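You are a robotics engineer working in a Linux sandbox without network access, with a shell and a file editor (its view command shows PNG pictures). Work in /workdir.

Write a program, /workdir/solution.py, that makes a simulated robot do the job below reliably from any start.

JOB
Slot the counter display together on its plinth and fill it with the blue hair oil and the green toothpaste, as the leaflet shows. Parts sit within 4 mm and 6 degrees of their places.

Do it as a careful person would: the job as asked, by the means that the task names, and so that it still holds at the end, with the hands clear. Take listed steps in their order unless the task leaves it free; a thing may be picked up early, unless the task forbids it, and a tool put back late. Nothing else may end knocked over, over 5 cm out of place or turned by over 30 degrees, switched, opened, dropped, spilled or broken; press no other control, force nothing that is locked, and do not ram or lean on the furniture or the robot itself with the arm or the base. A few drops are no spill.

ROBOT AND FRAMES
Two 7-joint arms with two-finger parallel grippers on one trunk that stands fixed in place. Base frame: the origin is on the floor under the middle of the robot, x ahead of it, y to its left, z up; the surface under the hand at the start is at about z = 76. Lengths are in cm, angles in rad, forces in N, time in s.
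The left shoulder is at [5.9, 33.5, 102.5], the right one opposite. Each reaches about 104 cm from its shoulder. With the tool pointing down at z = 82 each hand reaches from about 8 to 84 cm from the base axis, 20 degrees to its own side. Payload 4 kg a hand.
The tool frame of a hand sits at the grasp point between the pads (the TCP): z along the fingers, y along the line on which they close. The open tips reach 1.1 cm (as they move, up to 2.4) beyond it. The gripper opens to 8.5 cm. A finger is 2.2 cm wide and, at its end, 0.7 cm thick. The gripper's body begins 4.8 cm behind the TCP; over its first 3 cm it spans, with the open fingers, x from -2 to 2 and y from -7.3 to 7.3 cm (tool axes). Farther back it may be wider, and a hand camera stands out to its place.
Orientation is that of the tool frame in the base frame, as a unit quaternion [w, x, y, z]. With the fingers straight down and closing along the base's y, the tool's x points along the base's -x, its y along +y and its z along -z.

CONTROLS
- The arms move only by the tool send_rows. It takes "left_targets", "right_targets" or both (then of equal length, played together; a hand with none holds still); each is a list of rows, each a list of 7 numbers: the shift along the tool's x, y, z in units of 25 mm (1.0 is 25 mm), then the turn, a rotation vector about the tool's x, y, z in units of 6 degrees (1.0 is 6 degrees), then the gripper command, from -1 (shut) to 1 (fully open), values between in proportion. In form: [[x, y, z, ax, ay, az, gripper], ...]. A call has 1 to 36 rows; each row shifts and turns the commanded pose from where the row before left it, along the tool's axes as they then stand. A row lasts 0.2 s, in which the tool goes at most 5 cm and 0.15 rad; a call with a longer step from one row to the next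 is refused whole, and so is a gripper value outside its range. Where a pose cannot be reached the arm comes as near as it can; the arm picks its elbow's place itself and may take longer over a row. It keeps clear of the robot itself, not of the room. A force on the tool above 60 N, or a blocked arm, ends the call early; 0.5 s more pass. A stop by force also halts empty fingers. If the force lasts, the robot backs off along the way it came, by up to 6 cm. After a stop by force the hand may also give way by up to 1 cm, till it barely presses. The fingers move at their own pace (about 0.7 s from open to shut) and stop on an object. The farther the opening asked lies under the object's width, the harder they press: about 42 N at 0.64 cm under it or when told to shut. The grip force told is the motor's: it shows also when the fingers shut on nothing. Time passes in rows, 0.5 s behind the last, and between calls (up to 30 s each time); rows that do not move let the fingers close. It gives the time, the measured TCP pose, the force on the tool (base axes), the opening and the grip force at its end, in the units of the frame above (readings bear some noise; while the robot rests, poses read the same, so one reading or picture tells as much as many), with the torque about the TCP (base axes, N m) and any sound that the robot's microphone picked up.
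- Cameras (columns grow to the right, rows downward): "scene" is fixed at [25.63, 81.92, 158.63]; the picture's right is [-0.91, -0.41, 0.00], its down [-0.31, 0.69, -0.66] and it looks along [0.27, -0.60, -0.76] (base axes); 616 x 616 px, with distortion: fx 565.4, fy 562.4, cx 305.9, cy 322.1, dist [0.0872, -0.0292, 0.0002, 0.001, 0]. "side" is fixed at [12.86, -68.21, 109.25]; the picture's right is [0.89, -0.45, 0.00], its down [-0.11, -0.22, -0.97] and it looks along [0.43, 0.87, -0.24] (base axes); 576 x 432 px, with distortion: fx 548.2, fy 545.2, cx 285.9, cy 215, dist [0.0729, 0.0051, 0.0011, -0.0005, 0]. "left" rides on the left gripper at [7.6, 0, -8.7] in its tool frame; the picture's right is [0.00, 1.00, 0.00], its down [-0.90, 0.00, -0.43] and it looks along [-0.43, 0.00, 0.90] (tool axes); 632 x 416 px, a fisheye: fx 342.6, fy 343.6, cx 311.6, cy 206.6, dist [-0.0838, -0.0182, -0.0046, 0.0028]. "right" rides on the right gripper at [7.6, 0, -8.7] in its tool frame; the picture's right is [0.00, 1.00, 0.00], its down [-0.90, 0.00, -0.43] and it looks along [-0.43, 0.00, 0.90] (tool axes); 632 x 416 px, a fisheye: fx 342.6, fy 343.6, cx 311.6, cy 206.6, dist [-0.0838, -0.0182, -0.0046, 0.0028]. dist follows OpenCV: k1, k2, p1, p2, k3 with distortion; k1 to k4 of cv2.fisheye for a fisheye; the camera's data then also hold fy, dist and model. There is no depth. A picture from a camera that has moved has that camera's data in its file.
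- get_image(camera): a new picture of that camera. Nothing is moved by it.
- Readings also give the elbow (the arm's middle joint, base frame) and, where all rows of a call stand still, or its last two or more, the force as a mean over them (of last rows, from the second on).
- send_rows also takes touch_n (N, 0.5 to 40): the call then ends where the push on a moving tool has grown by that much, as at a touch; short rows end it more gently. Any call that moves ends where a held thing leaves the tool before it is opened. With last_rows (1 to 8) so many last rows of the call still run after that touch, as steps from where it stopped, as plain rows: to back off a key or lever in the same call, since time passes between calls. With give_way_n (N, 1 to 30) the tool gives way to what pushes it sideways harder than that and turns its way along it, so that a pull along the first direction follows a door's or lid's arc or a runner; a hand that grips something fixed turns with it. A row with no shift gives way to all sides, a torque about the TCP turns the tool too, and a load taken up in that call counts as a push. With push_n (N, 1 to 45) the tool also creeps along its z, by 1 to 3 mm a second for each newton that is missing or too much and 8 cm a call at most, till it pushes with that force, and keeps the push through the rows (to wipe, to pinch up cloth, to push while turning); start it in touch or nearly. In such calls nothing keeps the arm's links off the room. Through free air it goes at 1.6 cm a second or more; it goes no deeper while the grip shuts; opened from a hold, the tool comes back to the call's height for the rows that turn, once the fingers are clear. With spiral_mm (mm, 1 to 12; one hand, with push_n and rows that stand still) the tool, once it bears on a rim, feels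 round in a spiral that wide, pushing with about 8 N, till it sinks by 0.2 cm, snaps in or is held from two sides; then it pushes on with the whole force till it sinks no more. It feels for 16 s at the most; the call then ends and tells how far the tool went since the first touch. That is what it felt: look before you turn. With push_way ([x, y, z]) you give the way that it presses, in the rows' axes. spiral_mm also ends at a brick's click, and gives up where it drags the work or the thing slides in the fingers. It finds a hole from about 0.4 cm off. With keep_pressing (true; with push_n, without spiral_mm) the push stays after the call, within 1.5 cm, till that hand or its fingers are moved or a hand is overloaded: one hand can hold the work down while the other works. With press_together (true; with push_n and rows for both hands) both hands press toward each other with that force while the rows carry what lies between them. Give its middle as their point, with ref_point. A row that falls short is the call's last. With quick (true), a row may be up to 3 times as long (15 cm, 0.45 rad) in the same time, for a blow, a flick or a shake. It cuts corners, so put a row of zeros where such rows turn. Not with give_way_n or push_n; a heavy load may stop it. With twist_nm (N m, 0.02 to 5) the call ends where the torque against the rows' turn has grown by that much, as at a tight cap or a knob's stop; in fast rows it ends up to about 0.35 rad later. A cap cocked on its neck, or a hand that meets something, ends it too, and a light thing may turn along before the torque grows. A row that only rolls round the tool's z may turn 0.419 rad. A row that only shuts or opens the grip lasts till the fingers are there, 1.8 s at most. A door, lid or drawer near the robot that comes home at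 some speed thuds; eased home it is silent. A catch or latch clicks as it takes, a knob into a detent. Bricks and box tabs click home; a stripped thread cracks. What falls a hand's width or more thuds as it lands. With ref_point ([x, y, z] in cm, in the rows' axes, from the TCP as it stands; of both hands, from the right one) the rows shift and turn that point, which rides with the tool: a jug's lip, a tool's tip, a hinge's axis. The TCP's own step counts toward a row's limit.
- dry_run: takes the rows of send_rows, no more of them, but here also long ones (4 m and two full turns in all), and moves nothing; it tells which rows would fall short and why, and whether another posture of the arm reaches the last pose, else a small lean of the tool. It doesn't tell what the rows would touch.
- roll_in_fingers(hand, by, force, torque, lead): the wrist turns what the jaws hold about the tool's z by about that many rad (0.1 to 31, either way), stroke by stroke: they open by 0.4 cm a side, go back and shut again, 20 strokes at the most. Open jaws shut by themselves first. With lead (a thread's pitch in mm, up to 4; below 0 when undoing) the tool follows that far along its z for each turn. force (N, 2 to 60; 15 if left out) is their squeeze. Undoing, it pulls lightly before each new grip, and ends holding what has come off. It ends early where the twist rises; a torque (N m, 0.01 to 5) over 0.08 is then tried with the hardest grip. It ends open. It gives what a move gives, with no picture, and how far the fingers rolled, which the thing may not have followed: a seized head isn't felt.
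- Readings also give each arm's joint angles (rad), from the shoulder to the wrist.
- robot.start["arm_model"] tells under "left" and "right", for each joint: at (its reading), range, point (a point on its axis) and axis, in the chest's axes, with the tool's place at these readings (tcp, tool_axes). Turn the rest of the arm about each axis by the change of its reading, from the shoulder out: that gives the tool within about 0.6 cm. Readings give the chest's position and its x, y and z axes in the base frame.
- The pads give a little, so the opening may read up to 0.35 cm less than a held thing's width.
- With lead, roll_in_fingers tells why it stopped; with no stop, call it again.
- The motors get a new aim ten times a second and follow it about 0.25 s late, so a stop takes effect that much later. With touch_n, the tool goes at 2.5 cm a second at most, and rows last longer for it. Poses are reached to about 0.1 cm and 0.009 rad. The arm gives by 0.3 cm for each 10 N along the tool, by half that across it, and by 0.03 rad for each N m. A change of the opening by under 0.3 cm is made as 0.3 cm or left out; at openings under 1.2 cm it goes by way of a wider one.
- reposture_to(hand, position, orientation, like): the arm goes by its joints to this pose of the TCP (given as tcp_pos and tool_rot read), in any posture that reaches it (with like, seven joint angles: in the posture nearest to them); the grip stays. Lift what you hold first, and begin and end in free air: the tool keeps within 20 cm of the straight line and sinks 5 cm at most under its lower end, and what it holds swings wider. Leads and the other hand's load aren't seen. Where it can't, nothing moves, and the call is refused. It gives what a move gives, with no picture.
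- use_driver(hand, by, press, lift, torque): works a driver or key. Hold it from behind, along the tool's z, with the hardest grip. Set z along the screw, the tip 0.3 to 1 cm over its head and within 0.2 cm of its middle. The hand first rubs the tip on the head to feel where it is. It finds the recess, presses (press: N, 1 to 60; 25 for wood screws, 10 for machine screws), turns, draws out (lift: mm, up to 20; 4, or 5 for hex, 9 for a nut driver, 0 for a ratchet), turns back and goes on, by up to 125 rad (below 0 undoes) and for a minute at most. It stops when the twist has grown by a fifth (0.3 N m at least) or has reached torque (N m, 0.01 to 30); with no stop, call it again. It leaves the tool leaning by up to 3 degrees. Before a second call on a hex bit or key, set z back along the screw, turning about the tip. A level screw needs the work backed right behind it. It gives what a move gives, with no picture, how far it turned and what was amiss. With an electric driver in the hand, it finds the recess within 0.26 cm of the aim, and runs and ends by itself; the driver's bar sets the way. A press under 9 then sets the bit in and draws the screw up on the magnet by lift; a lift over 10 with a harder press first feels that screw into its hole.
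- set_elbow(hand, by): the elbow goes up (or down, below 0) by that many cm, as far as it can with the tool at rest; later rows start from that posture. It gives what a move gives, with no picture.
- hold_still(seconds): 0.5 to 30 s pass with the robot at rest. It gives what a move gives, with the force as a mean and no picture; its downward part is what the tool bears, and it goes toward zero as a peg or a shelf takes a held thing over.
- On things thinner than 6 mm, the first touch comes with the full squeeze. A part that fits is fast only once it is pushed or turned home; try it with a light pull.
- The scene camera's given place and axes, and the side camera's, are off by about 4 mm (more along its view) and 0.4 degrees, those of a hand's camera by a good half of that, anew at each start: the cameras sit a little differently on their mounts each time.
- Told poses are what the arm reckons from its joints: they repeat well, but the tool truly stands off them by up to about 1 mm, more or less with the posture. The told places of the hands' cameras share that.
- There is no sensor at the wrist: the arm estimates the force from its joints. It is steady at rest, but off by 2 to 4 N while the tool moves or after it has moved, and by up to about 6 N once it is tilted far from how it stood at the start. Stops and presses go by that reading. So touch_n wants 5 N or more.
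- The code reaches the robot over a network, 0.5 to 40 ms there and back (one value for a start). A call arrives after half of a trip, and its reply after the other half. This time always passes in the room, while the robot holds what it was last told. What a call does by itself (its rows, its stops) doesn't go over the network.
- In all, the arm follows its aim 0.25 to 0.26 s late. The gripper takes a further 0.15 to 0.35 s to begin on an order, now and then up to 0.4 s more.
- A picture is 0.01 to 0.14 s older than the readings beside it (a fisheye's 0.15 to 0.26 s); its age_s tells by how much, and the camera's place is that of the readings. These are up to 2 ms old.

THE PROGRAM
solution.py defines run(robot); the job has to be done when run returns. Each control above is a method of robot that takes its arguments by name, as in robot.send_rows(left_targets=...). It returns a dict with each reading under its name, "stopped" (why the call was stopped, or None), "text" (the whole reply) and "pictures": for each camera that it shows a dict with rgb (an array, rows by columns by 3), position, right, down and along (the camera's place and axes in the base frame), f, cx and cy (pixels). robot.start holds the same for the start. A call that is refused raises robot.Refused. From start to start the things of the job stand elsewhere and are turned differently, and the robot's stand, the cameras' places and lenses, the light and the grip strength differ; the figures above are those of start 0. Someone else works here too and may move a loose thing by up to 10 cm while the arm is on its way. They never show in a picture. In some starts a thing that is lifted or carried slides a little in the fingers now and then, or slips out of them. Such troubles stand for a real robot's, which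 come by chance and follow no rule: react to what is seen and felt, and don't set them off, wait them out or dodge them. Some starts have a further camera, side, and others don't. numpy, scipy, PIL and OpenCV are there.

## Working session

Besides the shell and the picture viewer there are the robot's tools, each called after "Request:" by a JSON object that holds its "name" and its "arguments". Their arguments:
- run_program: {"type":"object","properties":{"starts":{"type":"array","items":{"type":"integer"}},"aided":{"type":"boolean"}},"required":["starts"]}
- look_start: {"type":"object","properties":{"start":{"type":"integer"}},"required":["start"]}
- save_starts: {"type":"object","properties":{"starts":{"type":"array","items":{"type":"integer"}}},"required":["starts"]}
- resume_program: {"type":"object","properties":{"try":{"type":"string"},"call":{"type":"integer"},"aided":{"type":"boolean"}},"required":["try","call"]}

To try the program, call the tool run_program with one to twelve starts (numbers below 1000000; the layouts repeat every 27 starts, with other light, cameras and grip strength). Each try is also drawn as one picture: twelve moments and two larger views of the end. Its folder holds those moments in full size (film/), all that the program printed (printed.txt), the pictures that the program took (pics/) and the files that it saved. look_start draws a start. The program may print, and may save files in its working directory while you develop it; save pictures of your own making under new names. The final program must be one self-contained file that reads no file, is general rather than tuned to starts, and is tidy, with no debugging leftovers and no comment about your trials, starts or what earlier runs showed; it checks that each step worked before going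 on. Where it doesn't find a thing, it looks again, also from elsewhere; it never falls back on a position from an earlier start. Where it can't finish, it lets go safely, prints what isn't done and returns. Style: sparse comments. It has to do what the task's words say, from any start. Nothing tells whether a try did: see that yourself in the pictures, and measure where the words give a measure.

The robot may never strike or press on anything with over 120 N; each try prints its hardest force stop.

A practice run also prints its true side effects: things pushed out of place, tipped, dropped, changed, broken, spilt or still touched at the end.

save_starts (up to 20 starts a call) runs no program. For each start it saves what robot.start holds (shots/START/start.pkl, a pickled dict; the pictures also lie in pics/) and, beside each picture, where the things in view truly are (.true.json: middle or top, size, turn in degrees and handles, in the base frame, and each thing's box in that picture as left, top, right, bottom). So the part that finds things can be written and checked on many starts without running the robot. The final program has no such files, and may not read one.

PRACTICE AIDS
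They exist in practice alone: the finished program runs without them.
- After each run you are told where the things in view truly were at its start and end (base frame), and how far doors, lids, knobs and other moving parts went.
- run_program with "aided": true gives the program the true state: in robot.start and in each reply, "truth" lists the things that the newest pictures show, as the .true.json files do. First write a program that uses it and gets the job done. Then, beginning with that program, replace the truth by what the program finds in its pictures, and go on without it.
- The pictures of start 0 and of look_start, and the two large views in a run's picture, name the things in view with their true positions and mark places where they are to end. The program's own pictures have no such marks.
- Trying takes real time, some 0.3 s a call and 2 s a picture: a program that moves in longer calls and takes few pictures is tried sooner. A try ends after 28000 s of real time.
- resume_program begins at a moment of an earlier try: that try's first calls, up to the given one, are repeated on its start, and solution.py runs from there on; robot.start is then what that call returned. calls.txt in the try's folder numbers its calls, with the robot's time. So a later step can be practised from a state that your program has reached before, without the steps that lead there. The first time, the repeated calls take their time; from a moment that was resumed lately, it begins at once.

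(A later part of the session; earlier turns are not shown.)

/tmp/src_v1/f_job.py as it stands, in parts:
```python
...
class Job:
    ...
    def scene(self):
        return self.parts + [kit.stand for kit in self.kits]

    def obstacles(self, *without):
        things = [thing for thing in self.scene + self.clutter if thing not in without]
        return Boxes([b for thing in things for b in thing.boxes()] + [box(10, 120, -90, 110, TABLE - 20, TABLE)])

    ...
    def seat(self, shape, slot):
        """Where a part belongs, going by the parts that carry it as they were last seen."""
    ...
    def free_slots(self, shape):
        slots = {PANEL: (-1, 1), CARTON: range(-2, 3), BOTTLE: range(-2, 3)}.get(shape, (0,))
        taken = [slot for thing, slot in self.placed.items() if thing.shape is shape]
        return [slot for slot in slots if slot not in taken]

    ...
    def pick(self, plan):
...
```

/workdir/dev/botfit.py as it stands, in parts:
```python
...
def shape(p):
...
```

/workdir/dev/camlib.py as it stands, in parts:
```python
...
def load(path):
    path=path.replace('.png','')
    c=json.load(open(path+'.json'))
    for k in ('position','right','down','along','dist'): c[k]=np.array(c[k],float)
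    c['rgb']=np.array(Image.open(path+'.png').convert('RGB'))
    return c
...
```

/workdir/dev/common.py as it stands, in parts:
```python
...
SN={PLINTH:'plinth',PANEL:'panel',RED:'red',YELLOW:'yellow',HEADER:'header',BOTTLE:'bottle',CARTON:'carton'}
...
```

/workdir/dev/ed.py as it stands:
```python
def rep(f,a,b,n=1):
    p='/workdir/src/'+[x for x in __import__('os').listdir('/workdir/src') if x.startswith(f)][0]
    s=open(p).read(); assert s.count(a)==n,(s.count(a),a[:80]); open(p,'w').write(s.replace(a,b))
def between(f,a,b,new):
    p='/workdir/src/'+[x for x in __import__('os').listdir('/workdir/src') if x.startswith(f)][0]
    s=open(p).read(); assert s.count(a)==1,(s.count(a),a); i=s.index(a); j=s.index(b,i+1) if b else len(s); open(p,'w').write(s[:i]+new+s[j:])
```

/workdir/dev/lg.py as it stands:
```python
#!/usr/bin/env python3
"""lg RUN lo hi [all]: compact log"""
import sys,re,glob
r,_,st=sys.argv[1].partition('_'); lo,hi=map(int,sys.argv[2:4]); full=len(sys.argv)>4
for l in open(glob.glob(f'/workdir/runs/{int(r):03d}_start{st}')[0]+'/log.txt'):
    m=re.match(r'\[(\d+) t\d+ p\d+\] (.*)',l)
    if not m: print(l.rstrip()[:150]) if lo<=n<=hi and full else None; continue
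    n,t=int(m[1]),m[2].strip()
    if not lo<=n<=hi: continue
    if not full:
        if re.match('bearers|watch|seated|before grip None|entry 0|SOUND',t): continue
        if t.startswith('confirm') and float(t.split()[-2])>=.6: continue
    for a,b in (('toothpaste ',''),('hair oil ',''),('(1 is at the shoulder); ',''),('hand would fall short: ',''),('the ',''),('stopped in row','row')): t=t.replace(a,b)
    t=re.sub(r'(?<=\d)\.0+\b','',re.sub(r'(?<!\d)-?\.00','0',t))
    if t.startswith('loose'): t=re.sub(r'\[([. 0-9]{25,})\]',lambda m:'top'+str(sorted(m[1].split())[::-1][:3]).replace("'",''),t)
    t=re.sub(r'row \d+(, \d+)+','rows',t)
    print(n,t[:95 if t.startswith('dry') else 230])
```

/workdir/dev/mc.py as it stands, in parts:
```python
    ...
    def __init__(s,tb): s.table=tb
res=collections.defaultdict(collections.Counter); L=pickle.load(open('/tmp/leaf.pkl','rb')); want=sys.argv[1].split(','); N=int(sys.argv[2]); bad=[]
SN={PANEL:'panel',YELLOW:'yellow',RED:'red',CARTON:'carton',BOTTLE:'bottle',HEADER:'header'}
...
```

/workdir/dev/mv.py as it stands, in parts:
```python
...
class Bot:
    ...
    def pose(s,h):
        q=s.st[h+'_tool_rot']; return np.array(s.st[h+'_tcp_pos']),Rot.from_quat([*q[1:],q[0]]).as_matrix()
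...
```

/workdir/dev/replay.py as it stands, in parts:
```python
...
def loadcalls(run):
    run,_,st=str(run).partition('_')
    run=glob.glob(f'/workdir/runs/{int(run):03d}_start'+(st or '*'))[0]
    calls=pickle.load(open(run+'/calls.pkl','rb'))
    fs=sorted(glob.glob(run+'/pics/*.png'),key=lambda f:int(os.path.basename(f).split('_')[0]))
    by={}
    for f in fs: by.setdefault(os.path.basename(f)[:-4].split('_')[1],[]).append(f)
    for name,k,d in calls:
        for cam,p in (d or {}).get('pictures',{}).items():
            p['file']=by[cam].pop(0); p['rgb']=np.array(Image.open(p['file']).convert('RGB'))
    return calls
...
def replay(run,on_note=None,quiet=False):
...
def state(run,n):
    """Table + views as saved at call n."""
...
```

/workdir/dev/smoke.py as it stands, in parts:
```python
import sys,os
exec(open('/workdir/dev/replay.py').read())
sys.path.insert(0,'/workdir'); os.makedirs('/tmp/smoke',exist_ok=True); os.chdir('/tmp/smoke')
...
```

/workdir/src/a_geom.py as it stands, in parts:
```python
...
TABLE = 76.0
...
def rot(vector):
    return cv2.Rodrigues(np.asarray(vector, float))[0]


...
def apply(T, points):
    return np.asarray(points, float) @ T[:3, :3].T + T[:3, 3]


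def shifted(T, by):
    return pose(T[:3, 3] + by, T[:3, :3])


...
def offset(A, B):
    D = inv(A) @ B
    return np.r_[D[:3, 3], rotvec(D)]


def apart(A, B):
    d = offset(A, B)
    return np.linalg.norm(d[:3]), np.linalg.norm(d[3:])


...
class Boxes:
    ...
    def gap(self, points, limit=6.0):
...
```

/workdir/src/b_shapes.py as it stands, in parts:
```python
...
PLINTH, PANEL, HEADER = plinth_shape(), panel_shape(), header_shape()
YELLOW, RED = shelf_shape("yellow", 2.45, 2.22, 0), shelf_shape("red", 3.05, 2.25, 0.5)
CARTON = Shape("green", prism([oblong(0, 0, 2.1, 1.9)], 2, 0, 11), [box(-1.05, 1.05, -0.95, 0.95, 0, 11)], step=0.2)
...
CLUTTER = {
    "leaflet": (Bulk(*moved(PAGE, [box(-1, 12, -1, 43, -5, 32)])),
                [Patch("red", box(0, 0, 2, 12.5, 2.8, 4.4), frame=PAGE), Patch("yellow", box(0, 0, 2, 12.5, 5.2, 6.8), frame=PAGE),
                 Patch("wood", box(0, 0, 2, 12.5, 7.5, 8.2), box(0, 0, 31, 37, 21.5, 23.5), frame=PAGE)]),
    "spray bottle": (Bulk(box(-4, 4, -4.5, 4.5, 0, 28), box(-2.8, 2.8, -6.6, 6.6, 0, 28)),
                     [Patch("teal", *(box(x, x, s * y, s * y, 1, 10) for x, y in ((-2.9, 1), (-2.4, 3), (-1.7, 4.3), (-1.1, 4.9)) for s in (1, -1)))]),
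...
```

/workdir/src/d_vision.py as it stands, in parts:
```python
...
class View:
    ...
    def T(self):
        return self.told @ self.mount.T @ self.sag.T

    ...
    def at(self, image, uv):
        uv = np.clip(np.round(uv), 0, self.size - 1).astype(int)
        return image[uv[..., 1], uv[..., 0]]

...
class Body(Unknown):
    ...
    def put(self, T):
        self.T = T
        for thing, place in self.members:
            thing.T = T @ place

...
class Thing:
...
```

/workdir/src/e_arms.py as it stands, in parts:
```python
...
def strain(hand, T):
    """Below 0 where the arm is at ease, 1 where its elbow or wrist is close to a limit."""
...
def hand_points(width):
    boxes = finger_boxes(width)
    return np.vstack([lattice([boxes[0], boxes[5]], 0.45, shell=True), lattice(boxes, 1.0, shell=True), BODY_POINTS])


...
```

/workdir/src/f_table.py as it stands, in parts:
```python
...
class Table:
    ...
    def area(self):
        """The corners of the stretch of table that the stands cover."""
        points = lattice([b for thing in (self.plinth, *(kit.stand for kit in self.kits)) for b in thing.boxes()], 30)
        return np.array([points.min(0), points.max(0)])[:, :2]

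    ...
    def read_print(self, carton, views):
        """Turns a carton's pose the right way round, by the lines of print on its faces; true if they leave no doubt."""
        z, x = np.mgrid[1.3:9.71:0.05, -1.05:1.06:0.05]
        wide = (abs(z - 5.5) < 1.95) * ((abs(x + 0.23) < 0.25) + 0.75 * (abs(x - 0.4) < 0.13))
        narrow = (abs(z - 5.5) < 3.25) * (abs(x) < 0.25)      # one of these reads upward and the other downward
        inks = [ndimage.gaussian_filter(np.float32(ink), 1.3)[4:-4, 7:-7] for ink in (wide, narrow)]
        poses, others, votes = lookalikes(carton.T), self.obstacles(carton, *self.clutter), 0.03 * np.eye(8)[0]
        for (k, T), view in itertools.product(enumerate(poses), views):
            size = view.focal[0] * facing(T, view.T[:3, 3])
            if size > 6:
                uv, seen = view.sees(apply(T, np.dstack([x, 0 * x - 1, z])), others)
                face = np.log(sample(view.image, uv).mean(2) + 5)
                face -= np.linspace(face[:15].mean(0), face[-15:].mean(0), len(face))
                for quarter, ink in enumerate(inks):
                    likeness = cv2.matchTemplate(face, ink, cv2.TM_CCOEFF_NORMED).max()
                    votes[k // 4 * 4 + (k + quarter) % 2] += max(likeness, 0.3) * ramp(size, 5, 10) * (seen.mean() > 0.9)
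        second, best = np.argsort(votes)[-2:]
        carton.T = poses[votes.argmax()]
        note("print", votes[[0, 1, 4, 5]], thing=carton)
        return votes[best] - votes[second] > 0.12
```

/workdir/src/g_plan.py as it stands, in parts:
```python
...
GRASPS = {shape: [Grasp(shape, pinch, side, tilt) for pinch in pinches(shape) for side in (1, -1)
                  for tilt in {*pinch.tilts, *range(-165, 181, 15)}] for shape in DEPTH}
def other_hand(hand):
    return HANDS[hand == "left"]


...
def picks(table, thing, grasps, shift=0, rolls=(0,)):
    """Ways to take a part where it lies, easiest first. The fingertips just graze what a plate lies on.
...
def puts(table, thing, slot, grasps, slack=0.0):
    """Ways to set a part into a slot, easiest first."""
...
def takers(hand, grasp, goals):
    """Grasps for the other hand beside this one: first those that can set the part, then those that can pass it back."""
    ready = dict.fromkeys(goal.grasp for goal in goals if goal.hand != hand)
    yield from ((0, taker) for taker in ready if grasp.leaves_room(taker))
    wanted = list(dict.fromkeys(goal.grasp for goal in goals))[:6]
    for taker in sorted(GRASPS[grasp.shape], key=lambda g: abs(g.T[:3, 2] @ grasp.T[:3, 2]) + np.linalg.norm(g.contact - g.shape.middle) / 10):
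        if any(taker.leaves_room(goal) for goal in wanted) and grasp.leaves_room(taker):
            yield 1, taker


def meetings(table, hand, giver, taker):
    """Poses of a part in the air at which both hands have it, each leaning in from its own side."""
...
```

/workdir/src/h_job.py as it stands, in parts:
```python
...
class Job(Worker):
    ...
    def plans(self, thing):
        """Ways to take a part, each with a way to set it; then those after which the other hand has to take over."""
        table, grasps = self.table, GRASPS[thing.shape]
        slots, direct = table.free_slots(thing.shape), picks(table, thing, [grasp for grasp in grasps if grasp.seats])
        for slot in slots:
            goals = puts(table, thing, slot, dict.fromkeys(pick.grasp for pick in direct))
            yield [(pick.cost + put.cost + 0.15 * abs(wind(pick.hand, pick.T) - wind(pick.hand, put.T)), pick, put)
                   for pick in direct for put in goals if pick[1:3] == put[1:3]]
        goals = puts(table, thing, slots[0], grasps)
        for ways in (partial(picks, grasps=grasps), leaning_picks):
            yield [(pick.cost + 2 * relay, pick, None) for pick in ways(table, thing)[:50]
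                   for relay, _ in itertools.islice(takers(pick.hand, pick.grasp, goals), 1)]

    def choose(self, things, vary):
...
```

```bash
cd /workdir && python3 - <<'E'
exec(open('/workdir/dev/ed.py').read())
rep('f_','max(likeness, 0.3)','max(likeness, 0.5)')
p='/workdir/dev/replay.py'; s=open(p).read()
s=s.replace("p['file']=by[cam].pop(0); p['rgb']=np.array(Image.open(p['file']).convert('RGB'))","""if not by.get(cam): p['rgb']=np.zeros((8,8,3),np.uint8); continue
            p['file']=by[cam].pop(0); p['rgb']=np.array(Image.open(p['file']).convert('RGB'))""")
open(p,'w').write(s)
E
cat src/e_arms.py; cat > /tmp/t.py <<'E'
exec(open('/workdir/dev/replay.py').read())
s=state('31_144',610); tb=s['tb']; hand,i,T=s['hold']; th=tb.scene[i]
g=min(GRASPS[CARTON],key=lambda g:np.dot(apart(g.T,T),(1,3))); print(hand,g.contact,g.T[:3,1],g.T[:3,2],offset(g.T,T)); g=g.at(T)
slots=tb.free_slots(CARTON); goals=puts(tb,th,slots[0],GRASPS[CARTON]); print(slots,[(m.hand,round(m.cost,1)) for m in goals][:12],{m.hand for m in goals})
ob=tb.obstacles(th)
for r,t in itertools.islice(takers(hand,g,goals),14):
    n=0;w=[]
    for M in meetings(tb,hand,g,t):
        poses={hand:M@g.T,other_hand(hand):M@t.T@pose(-6*Z)}
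        points=np.vstack([apply(M,th.shape.hull),*(apply(P,hand_points(8.5)) for P in poses.values())])
        w.append([max(P[2,2] for P in poses.values()),max(strain(h,P) for h,P in poses.items()),ob.gap(points)])
    w=np.array(w); print(r,t.contact,t.T[:3,1],t.T[:3,2],round(t.T[:3,2]@g.T[:3,2],2),(w[:,0]<-.3).sum(),(w[:,1]<.7).sum(),(w[:,2]>3).sum(),((w[:,0]<-.3)&(w[:,1]<.7)&(w[:,2]>3)).sum())
E
python3 /tmp/t.py; python3 dev/lg.py 31_144 570 574 all
```

```text
# ---------------------------------------------------------------- moving

def aimed(yaw, tilt=0.0):
    """Tool axes that point down and by tilt toward yaw, with the camera behind."""
    return rot(yaw * Z) @ rot(-tilt * Y) @ DOWN


def lean_and_yaw(T):
    axis = np.cross(-Z, T[:3, 2])
    lean = unit(axis) * np.arctan2(np.linalg.norm(axis), -T[2, 2])
    return lean, heading(-rot(-lean) @ T[:3, 0])


def glide(A, B, turn=None, step=3.0, angle=0.12):
    """Poses from A to B, turning about the vertical by turn, or else the short way."""
    (lean_a, yaw_a), (lean_b, yaw_b) = lean_and_yaw(A), lean_and_yaw(B)
    turn = wrap(yaw_b - yaw_a) if turn is None else turn
    way = B[:3, 3] - A[:3, 3]
    count = max(1, int(np.ceil(max(np.linalg.norm(way) / step, np.hypot(turn, np.linalg.norm(lean_b - lean_a)) / angle))))
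    return [pose(A[:3, 3] + s * way, rot(lean_a + s * (lean_b - lean_a)) @ aimed(yaw_a + s * turn))
            for s in np.arange(1, count + 1) / count]


def corner(a, b, opposite):
    return np.arccos(np.clip((a ** 2 + b ** 2 - opposite ** 2) / (2 * a * b), -1, 1))


def strain(hand, T):
    """Below 0 where the arm is at ease, 1 where its elbow or wrist is close to a limit."""
    way = apply(T, -WRIST * Z) - shoulder(hand)
    stretch, way = np.linalg.norm(way), unit(way)
    dip = corner(stretch, FOREARM, UPPER_ARM)
    bend = np.arccos((np.cos(dip) * way - np.sin(dip) * unit(Z - way[2] * way)) @ T[:3, 2])
    return max((stretch - 67) / 5.6, (40 - stretch) / 9, (bend - 1.66) / 0.3)


def elbow_ahead(hand, T):
    """How far the upper arm leans forward. Where it stands upright, the shoulder's joints spin against each other."""
    way = apply(T, -WRIST * Z) - shoulder(hand)
    stretch = np.linalg.norm(way)
    return np.arccos(way[2] / stretch) - corner(stretch, UPPER_ARM, FOREARM)


def eased(hand, T):
    """The pose leaned away from the robot as far as the arm needs."""
    axis = rot(bearing(hand, T) * Z) @ -Y
    leaned = (pose(T[:3, 3], rot(angle * DEG * axis) @ T[:3, :3]) for angle in range(40))
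    return next((P for P in leaned if strain(hand, P) < 1), T)


def bearing(hand, T):
    return heading(apply(T, -WRIST * Z) - shoulder(hand))


def wind(hand, T, about=165 * DEG):
    """How far the last joints are wound from having the camera face the shoulder; they allow about one turn."""
    return about + wrap(SIDE[hand] * (lean_and_yaw(T)[1] - bearing(hand, T)) - about)


def turn_between(hand, A, wound, B):
    return SIDE[hand] * (wind(hand, B) - wound) + wrap(bearing(hand, B) - bearing(hand, A))


BODY_POINTS = lattice(BODY_BOXES, 1.8, shell=True)


@lru_cache(maxsize=None)
def hand_points(width):
    boxes = finger_boxes(width)
    return np.vstack([lattice([boxes[0], boxes[5]], 0.45, shell=True), lattice(boxes, 1.0, shell=True), BODY_POINTS])


class Arms:
    def __init__(self, robot):
        self.robot, self.now = robot, robot.start
        self.aim = {hand: self.tool(hand) for hand in HANDS}
        self.jaw = {hand: self.width(hand) for hand in HANDS}
        self.resting = True

    def tool(self, hand):
        return tool_pose(self.now, hand)

    def width(self, hand):
        return self.now[hand + "_width"]

    def force(self, hand):
        return np.array(self.now[hand + "_force"])

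    def presses(self, hand):
        return np.linalg.norm(self.force(hand)) > 12

    def holds(self, hand):
        return self.now[hand + "_grasp_force"] > 1.5 and self.width(hand) > 0.2

    def wound(self, hand):
        q = self.now[hand + "_joint angles"]
        return wind(hand, self.aim[hand], np.pi - q[6] - q[4] * np.cos(q[5]))

    def twisted(self, hand):
        q = self.now[hand + "_joint angles"]
        return abs(q[0] + SIDE[hand] * bearing(hand, self.tool(hand))) > 1.4 or abs(q[4]) > 2.3

    def untwist(self, hand, T):
        """Goes there by the joints, into the plain posture with the elbow up."""
        like = [-SIDE[hand] * bearing(hand, T), 0.3, 0, 1.3, 0, 1.55, np.pi - wind(hand, T)]
        self.now = self.robot.reposture_to(hand=hand, position=T[:3, 3].tolist(), like=[float(angle) for angle in like],
                                           orientation=np.roll(Rotation.from_matrix(T[:3, :3]).as_quat(), 1).tolist())
        self.aim[hand], self.resting = self.tool(hand), False
        note("untwisted", hand, self.now[hand + "_joint angles"], apart(T, self.tool(hand)), self.now["stopped"])

    def rows(self, hand, poses):
        jaw = np.clip(self.jaw[hand] / 4.25 - 1, -1, 1)
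        steps = [offset(A, B) for A, B in zip([self.aim[hand], *poses], poses)]
        return {hand + "_targets": [np.r_[d[:3] / 2.5, d[3:] / (6 * DEG), jaw].tolist() for d in steps]}

    def reaches(self, hand, poses):
        try:
            return "short" not in self.robot.dry_run(**self.rows(hand, poses[::-int(np.ceil(len(poses) / 30))][::-1]))["text"]
        except self.robot.Refused:
            return False

    def follow(self, hand, poses, **options):
        """Plays the poses, a row each; gives the reason if the robot stopped on the way."""
        for i in range(0, len(poses), 36):
            self.now = self.robot.send_rows(**self.rows(hand, poses[i:i + 36]), **options)
            self.resting = False
            aim, tool = poses[i:i + 36][-1], self.tool(hand)
            distance, angle = apart(aim, tool)
            astray = self.now["stopped"] or (distance > 0.6 or angle > 0.04) and not self.presses(hand)
            self.aim[hand] = tool if astray else aim if options or self.presses(hand) else aim @ nudge(0.25 * offset(aim, tool))
            if astray:
                return self.now["stopped"] or "fell short"
        return None

    def line(self, hand, T, step=2.0, **options):
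        return self.follow(hand, glide(self.aim[hand], T, step=step), **options)

    def trim(self, hand, T, points, within=0.06):
        """Corrects the aim till the given points of the tool frame are read to be where T has them."""
        stopped = None
        for _ in range(4):
            if stopped or self.presses(hand) or np.abs(apply(self.tool(hand), points) - apply(T, points))[:, :2].max() < within:
                break
            stopped = self.follow(hand, [self.aim[hand] @ nudge(0.7 * offset(self.tool(hand), T))] * 2)
        return stopped

    def grip(self, hand, width):
        self.jaw[hand] = width
        self.follow(hand, [self.aim[hand]])

    def rest(self, seconds=0.6):
        if not self.resting:
            self.now, self.resting = self.robot.hold_still(seconds=seconds), True

left [0.  0.  1.4] [0. 1. 0.] [-1.  0. -0.] [-0.011  0.    -0.01   0.    -0.002  0.   ]
[2] [('left', np.float64(0.0)), ('left', np.float64(0.0)), ('left', np.float64(0.0)), ('left', np.float64(0.0)), ('left', np.float64(0.1)), ('left', np.float64(0.1)), ('left', np.float64(0.4)), ('left', np.float64(0.4)), ('left', np.float64(1.0)), ('left', np.float64(1.0)), ('left', np.float64(1.3)), ('left', np.float64(1.3))] {'left'}
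570 confirm carton 1 <.04 -.13 -.02|0.1 -0.1 0> .80 105.07
570 PLACED carton 1 | T 59.4 17.3 83.7 y-80 t0 d[.04 -.04 .06] 0.1
573 plan carton right None 2.03 [0 0 5.50] [0 .26 -.97] 187.33 True
```

```bash
cd /workdir && cat > /tmp/t.py <<'E'
exec(open('/workdir/dev/replay.py').read())
import time
s=state('31_144',610); tb=s['tb']; hand,i,T=s['hold']; th=tb.scene[i]
kit,place=tb.homes[th]; th.T=kit.stand.T@place; print(th.middle,tb.seat(CARTON,2)[:3,3])
goals=puts(tb,th,2,GRASPS[CARTON]); print(len(goals),len(GRASPS[CARTON]),sum(g.possible for g in GRASPS[CARTON]))
P=picks(tb,th,GRASPS[CARTON]); print(len(P),{p.hand for p in P})
t=time.time()
for k,p in enumerate(P):
    r=[x for x,_ in itertools.islice(takers(p.hand,p.grasp,goals),1)]
    if r==[0] or k<8: print(k,p.hand,round(p.cost,2),p.grasp.contact,p.grasp.T[:3,2],r)
print(time.time()-t)
for g in goals[::3]: print(g.hand,round(g.cost,1),g.grasp.contact,g.grasp.T[:3,2])
E
python3 /tmp/t.py
```

```text
[ 74.533 -19.195  82.189] [60.128 13.616 78.281]
14 520 472
47 {'left', 'right'}
0 right 0.03 [0.  0.  5.5] [-0.     0.259 -0.966] [1]
1 right 0.03 [0.  0.  8.4] [-0.     0.259 -0.966] [1]
2 right 0.03 [0.  0.  9.6] [-0.     0.259 -0.966] [1]
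3 right 0.13 [0.  0.  8.4] [-0.     0.5   -0.866] [1]
4 right 0.13 [0.  0.  9.6] [-0.     0.5   -0.866] [1]
5 right 0.29 [0.  0.  5.5] [-0.     0.259 -0.966] [1]
6 right 0.29 [0.  0.  8.4] [-0.     0.259 -0.966] [1]
7 right 0.29 [0.  0.  9.6] [-0.     0.259 -0.966] [1]
1.5585825443267822
left 0.0 [0.  0.  9.6] [ 0.  0. -1.]
left 0.0 [0.  0.  9.6] [ 0.  0. -1.]
left 0.4 [0.  0.  9.6] [ 0.276  0.    -0.961]
left 1.0 [0.  0.  9.6] [-0.407  0.    -0.914]
left 2.7 [0.  0.  9.6] [ 0.53   0.    -0.848]
```

```bash
cd /workdir && python3 - <<'E'
exec(open('/workdir/dev/ed.py').read())
rep('g_','''    wanted = list(dict.fromkeys(goal.grasp for goal in goals))[:6]
''','''    wanted = list(dict.fromkeys(goal.grasp for goal in goals if goal.hand == hand))[:8]
''')
rep('h_','''            yield [(pick.cost + 2 * relay, pick, None) for pick in ways(table, thing)[:50]
                   for relay, _ in itertools.islice(takers(pick.hand, pick.grasp, goals), 1)]
''','''            yield [(pick.cost + 2 * next(takers(pick.hand, pick.grasp, goals), [4])[0], pick, None) for pick in ways(table, thing)[:50]]
''')
rep('h_','''        """Ways to take a part, each with a way to set it; then those after which the other hand has to take over."""
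''','''        """Ways to take a part, each with a way to set it; then those after which the other hand has to take over,
        or the part has to be set down where there is more room."""
''')
E
cat > /tmp/t.py <<'E'
exec(open('/workdir/dev/replay.py').read())
import time,collections
class J(Job):
    def __init__(s,tb): s.table=tb
L=pickle.load(open('/tmp/leaf.pkl','rb'))
C=collections.Counter()
for run,(n,cl) in list(L.items())[:10]:
    tb=state(run,n)['tb']; job=J(tb); tb.placed={}; tb.clutter=[Thing(k,CLUTTER[k][0],T) for k,T in cl]
    for k in tb.kits[1:]: k.put(k.stand.T)
    rng=np.random.default_rng(1); out=[]
    for step in tb.steps:
        for j,th in enumerate(sorted(step,key=lambda t:t.T[1,3]*(1 if t.shape is PANEL else -1))):
            sh=th.shape; slot=tb.free_slots(sh)[0]; seat=tb.seat(sh,slot); home=th.middle; ob=tb.obstacles(th)
            for _ in range(3000*(j in (0,4) or sh is PANEL)):
                R=rot(rng.uniform(0,7)*Z)@{PANEL:rot(rng.choice([-1,1])*np.pi/2*Y),YELLOW:np.eye(3),RED:np.eye(3)}.get(sh,rot(np.pi/2*X))
                s=rng.random(); p=s*home+(1-s)*apply(seat,sh.middle)+rng.normal(0,6,3)
                T=pose(p,R)@pose(-sh.middle); T=shifted(T,(TABLE-apply(T,sh.points)[:,2].min())*Z)
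                if ob.gap(apply(T,sh.hull))<-.01 or p[0]<tb.area[0,0]: continue
                th.T=T; r='none'; t=time.time()
                for pl in job.plans(th):
                    if pl:
                        c,pk,pt=min(pl,key=lambda p:p[0]); r='direct' if pt else 'relay%d'%round((c-pk.cost)/2); break
                C[SN[sh],r]+=1; out.append(round(time.time()-t)); break
            th.T=seat; tb.placed[th]=slot
    print(run,out,flush=True)
print(sorted(C.items()))
E
timeout 560 python3 /tmp/t.py
```

```text
17_20 [0, 0, 0, 0, 0, 0, 0, 0, 0]
17_17 [0, 0, 1, 0, 1, 1, 1, 0, 0]
16_22 [0, 0, 0, 0, 2, 0, 1, 0, 0]
16_21 [0, 0, 0, 0, 1, 0, 0, 1, 0]
14_53 [0, 0, 0, 0, 0, 3, 0, 0, 2]
13_39 [0, 0, 0, 0, 0, 0, 0, 0, 8]
13_37 [0, 0, 0, 0, 2, 0, 0, 1, 0]
13_31 [0, 0, 0, 0, 0, 0, 0, 0, 6]
12_8 [0, 0, 2, 0, 0, 0, 1, 0, 9]
12_24 [1, 0, 0, 0, 0, 2, 0, 0, 9]
[(('bottle', 'direct'), 7), (('bottle', 'none'), 2), (('bottle', 'relay0'), 10), (('bottle', 'relay1'), 1), (('carton', 'direct'), 6), (('carton', 'none'), 2), (('carton', 'relay0'), 12), (('header', 'none'), 1), (('header', 'relay0'), 7), (('header', 'relay1'), 2), (('panel', 'relay0'), 16), (('panel', 'relay1'), 4), (('red', 'direct'), 10), (('yellow', 'direct'), 8), (('yellow', 'relay1'), 2)]
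```

```bash
cd /workdir && cat build.sh && wc -l src/*.py dev/hook.py && ls runs | tail -5
```

```text
#!/bin/bash
# ./build.sh            final build (note lines stripped)
# ./build.sh dev [DROPS] [SEED]  e.g. ./build.sh dev "dict(side=.5,yellow=1,red=1,toothpaste=.4,hair=.4,header=1)"
cd /workdir
if [ "$1" = dev ]; then cat src/*.py dev/hook.py > solution.py; echo "_DROP=${2:-dict()}; _SEED=${3:-0}" >> solution.py
else cat src/*.py | grep -vE '^ *note\(' > solution.py; fi
python3 -c "import solution" && wc -l solution.py
   141 src/a_geom.py
   147 src/b_shapes.py
    43 src/c_hand.py
   402 src/d_vision.py
   155 src/e_arms.py
   298 src/f_table.py
   197 src/g_plan.py
   628 src/h_job.py
   124 dev/hook.py
  2135 total
031_start138
031_start141
031_start144
031_start147
031_start150
```

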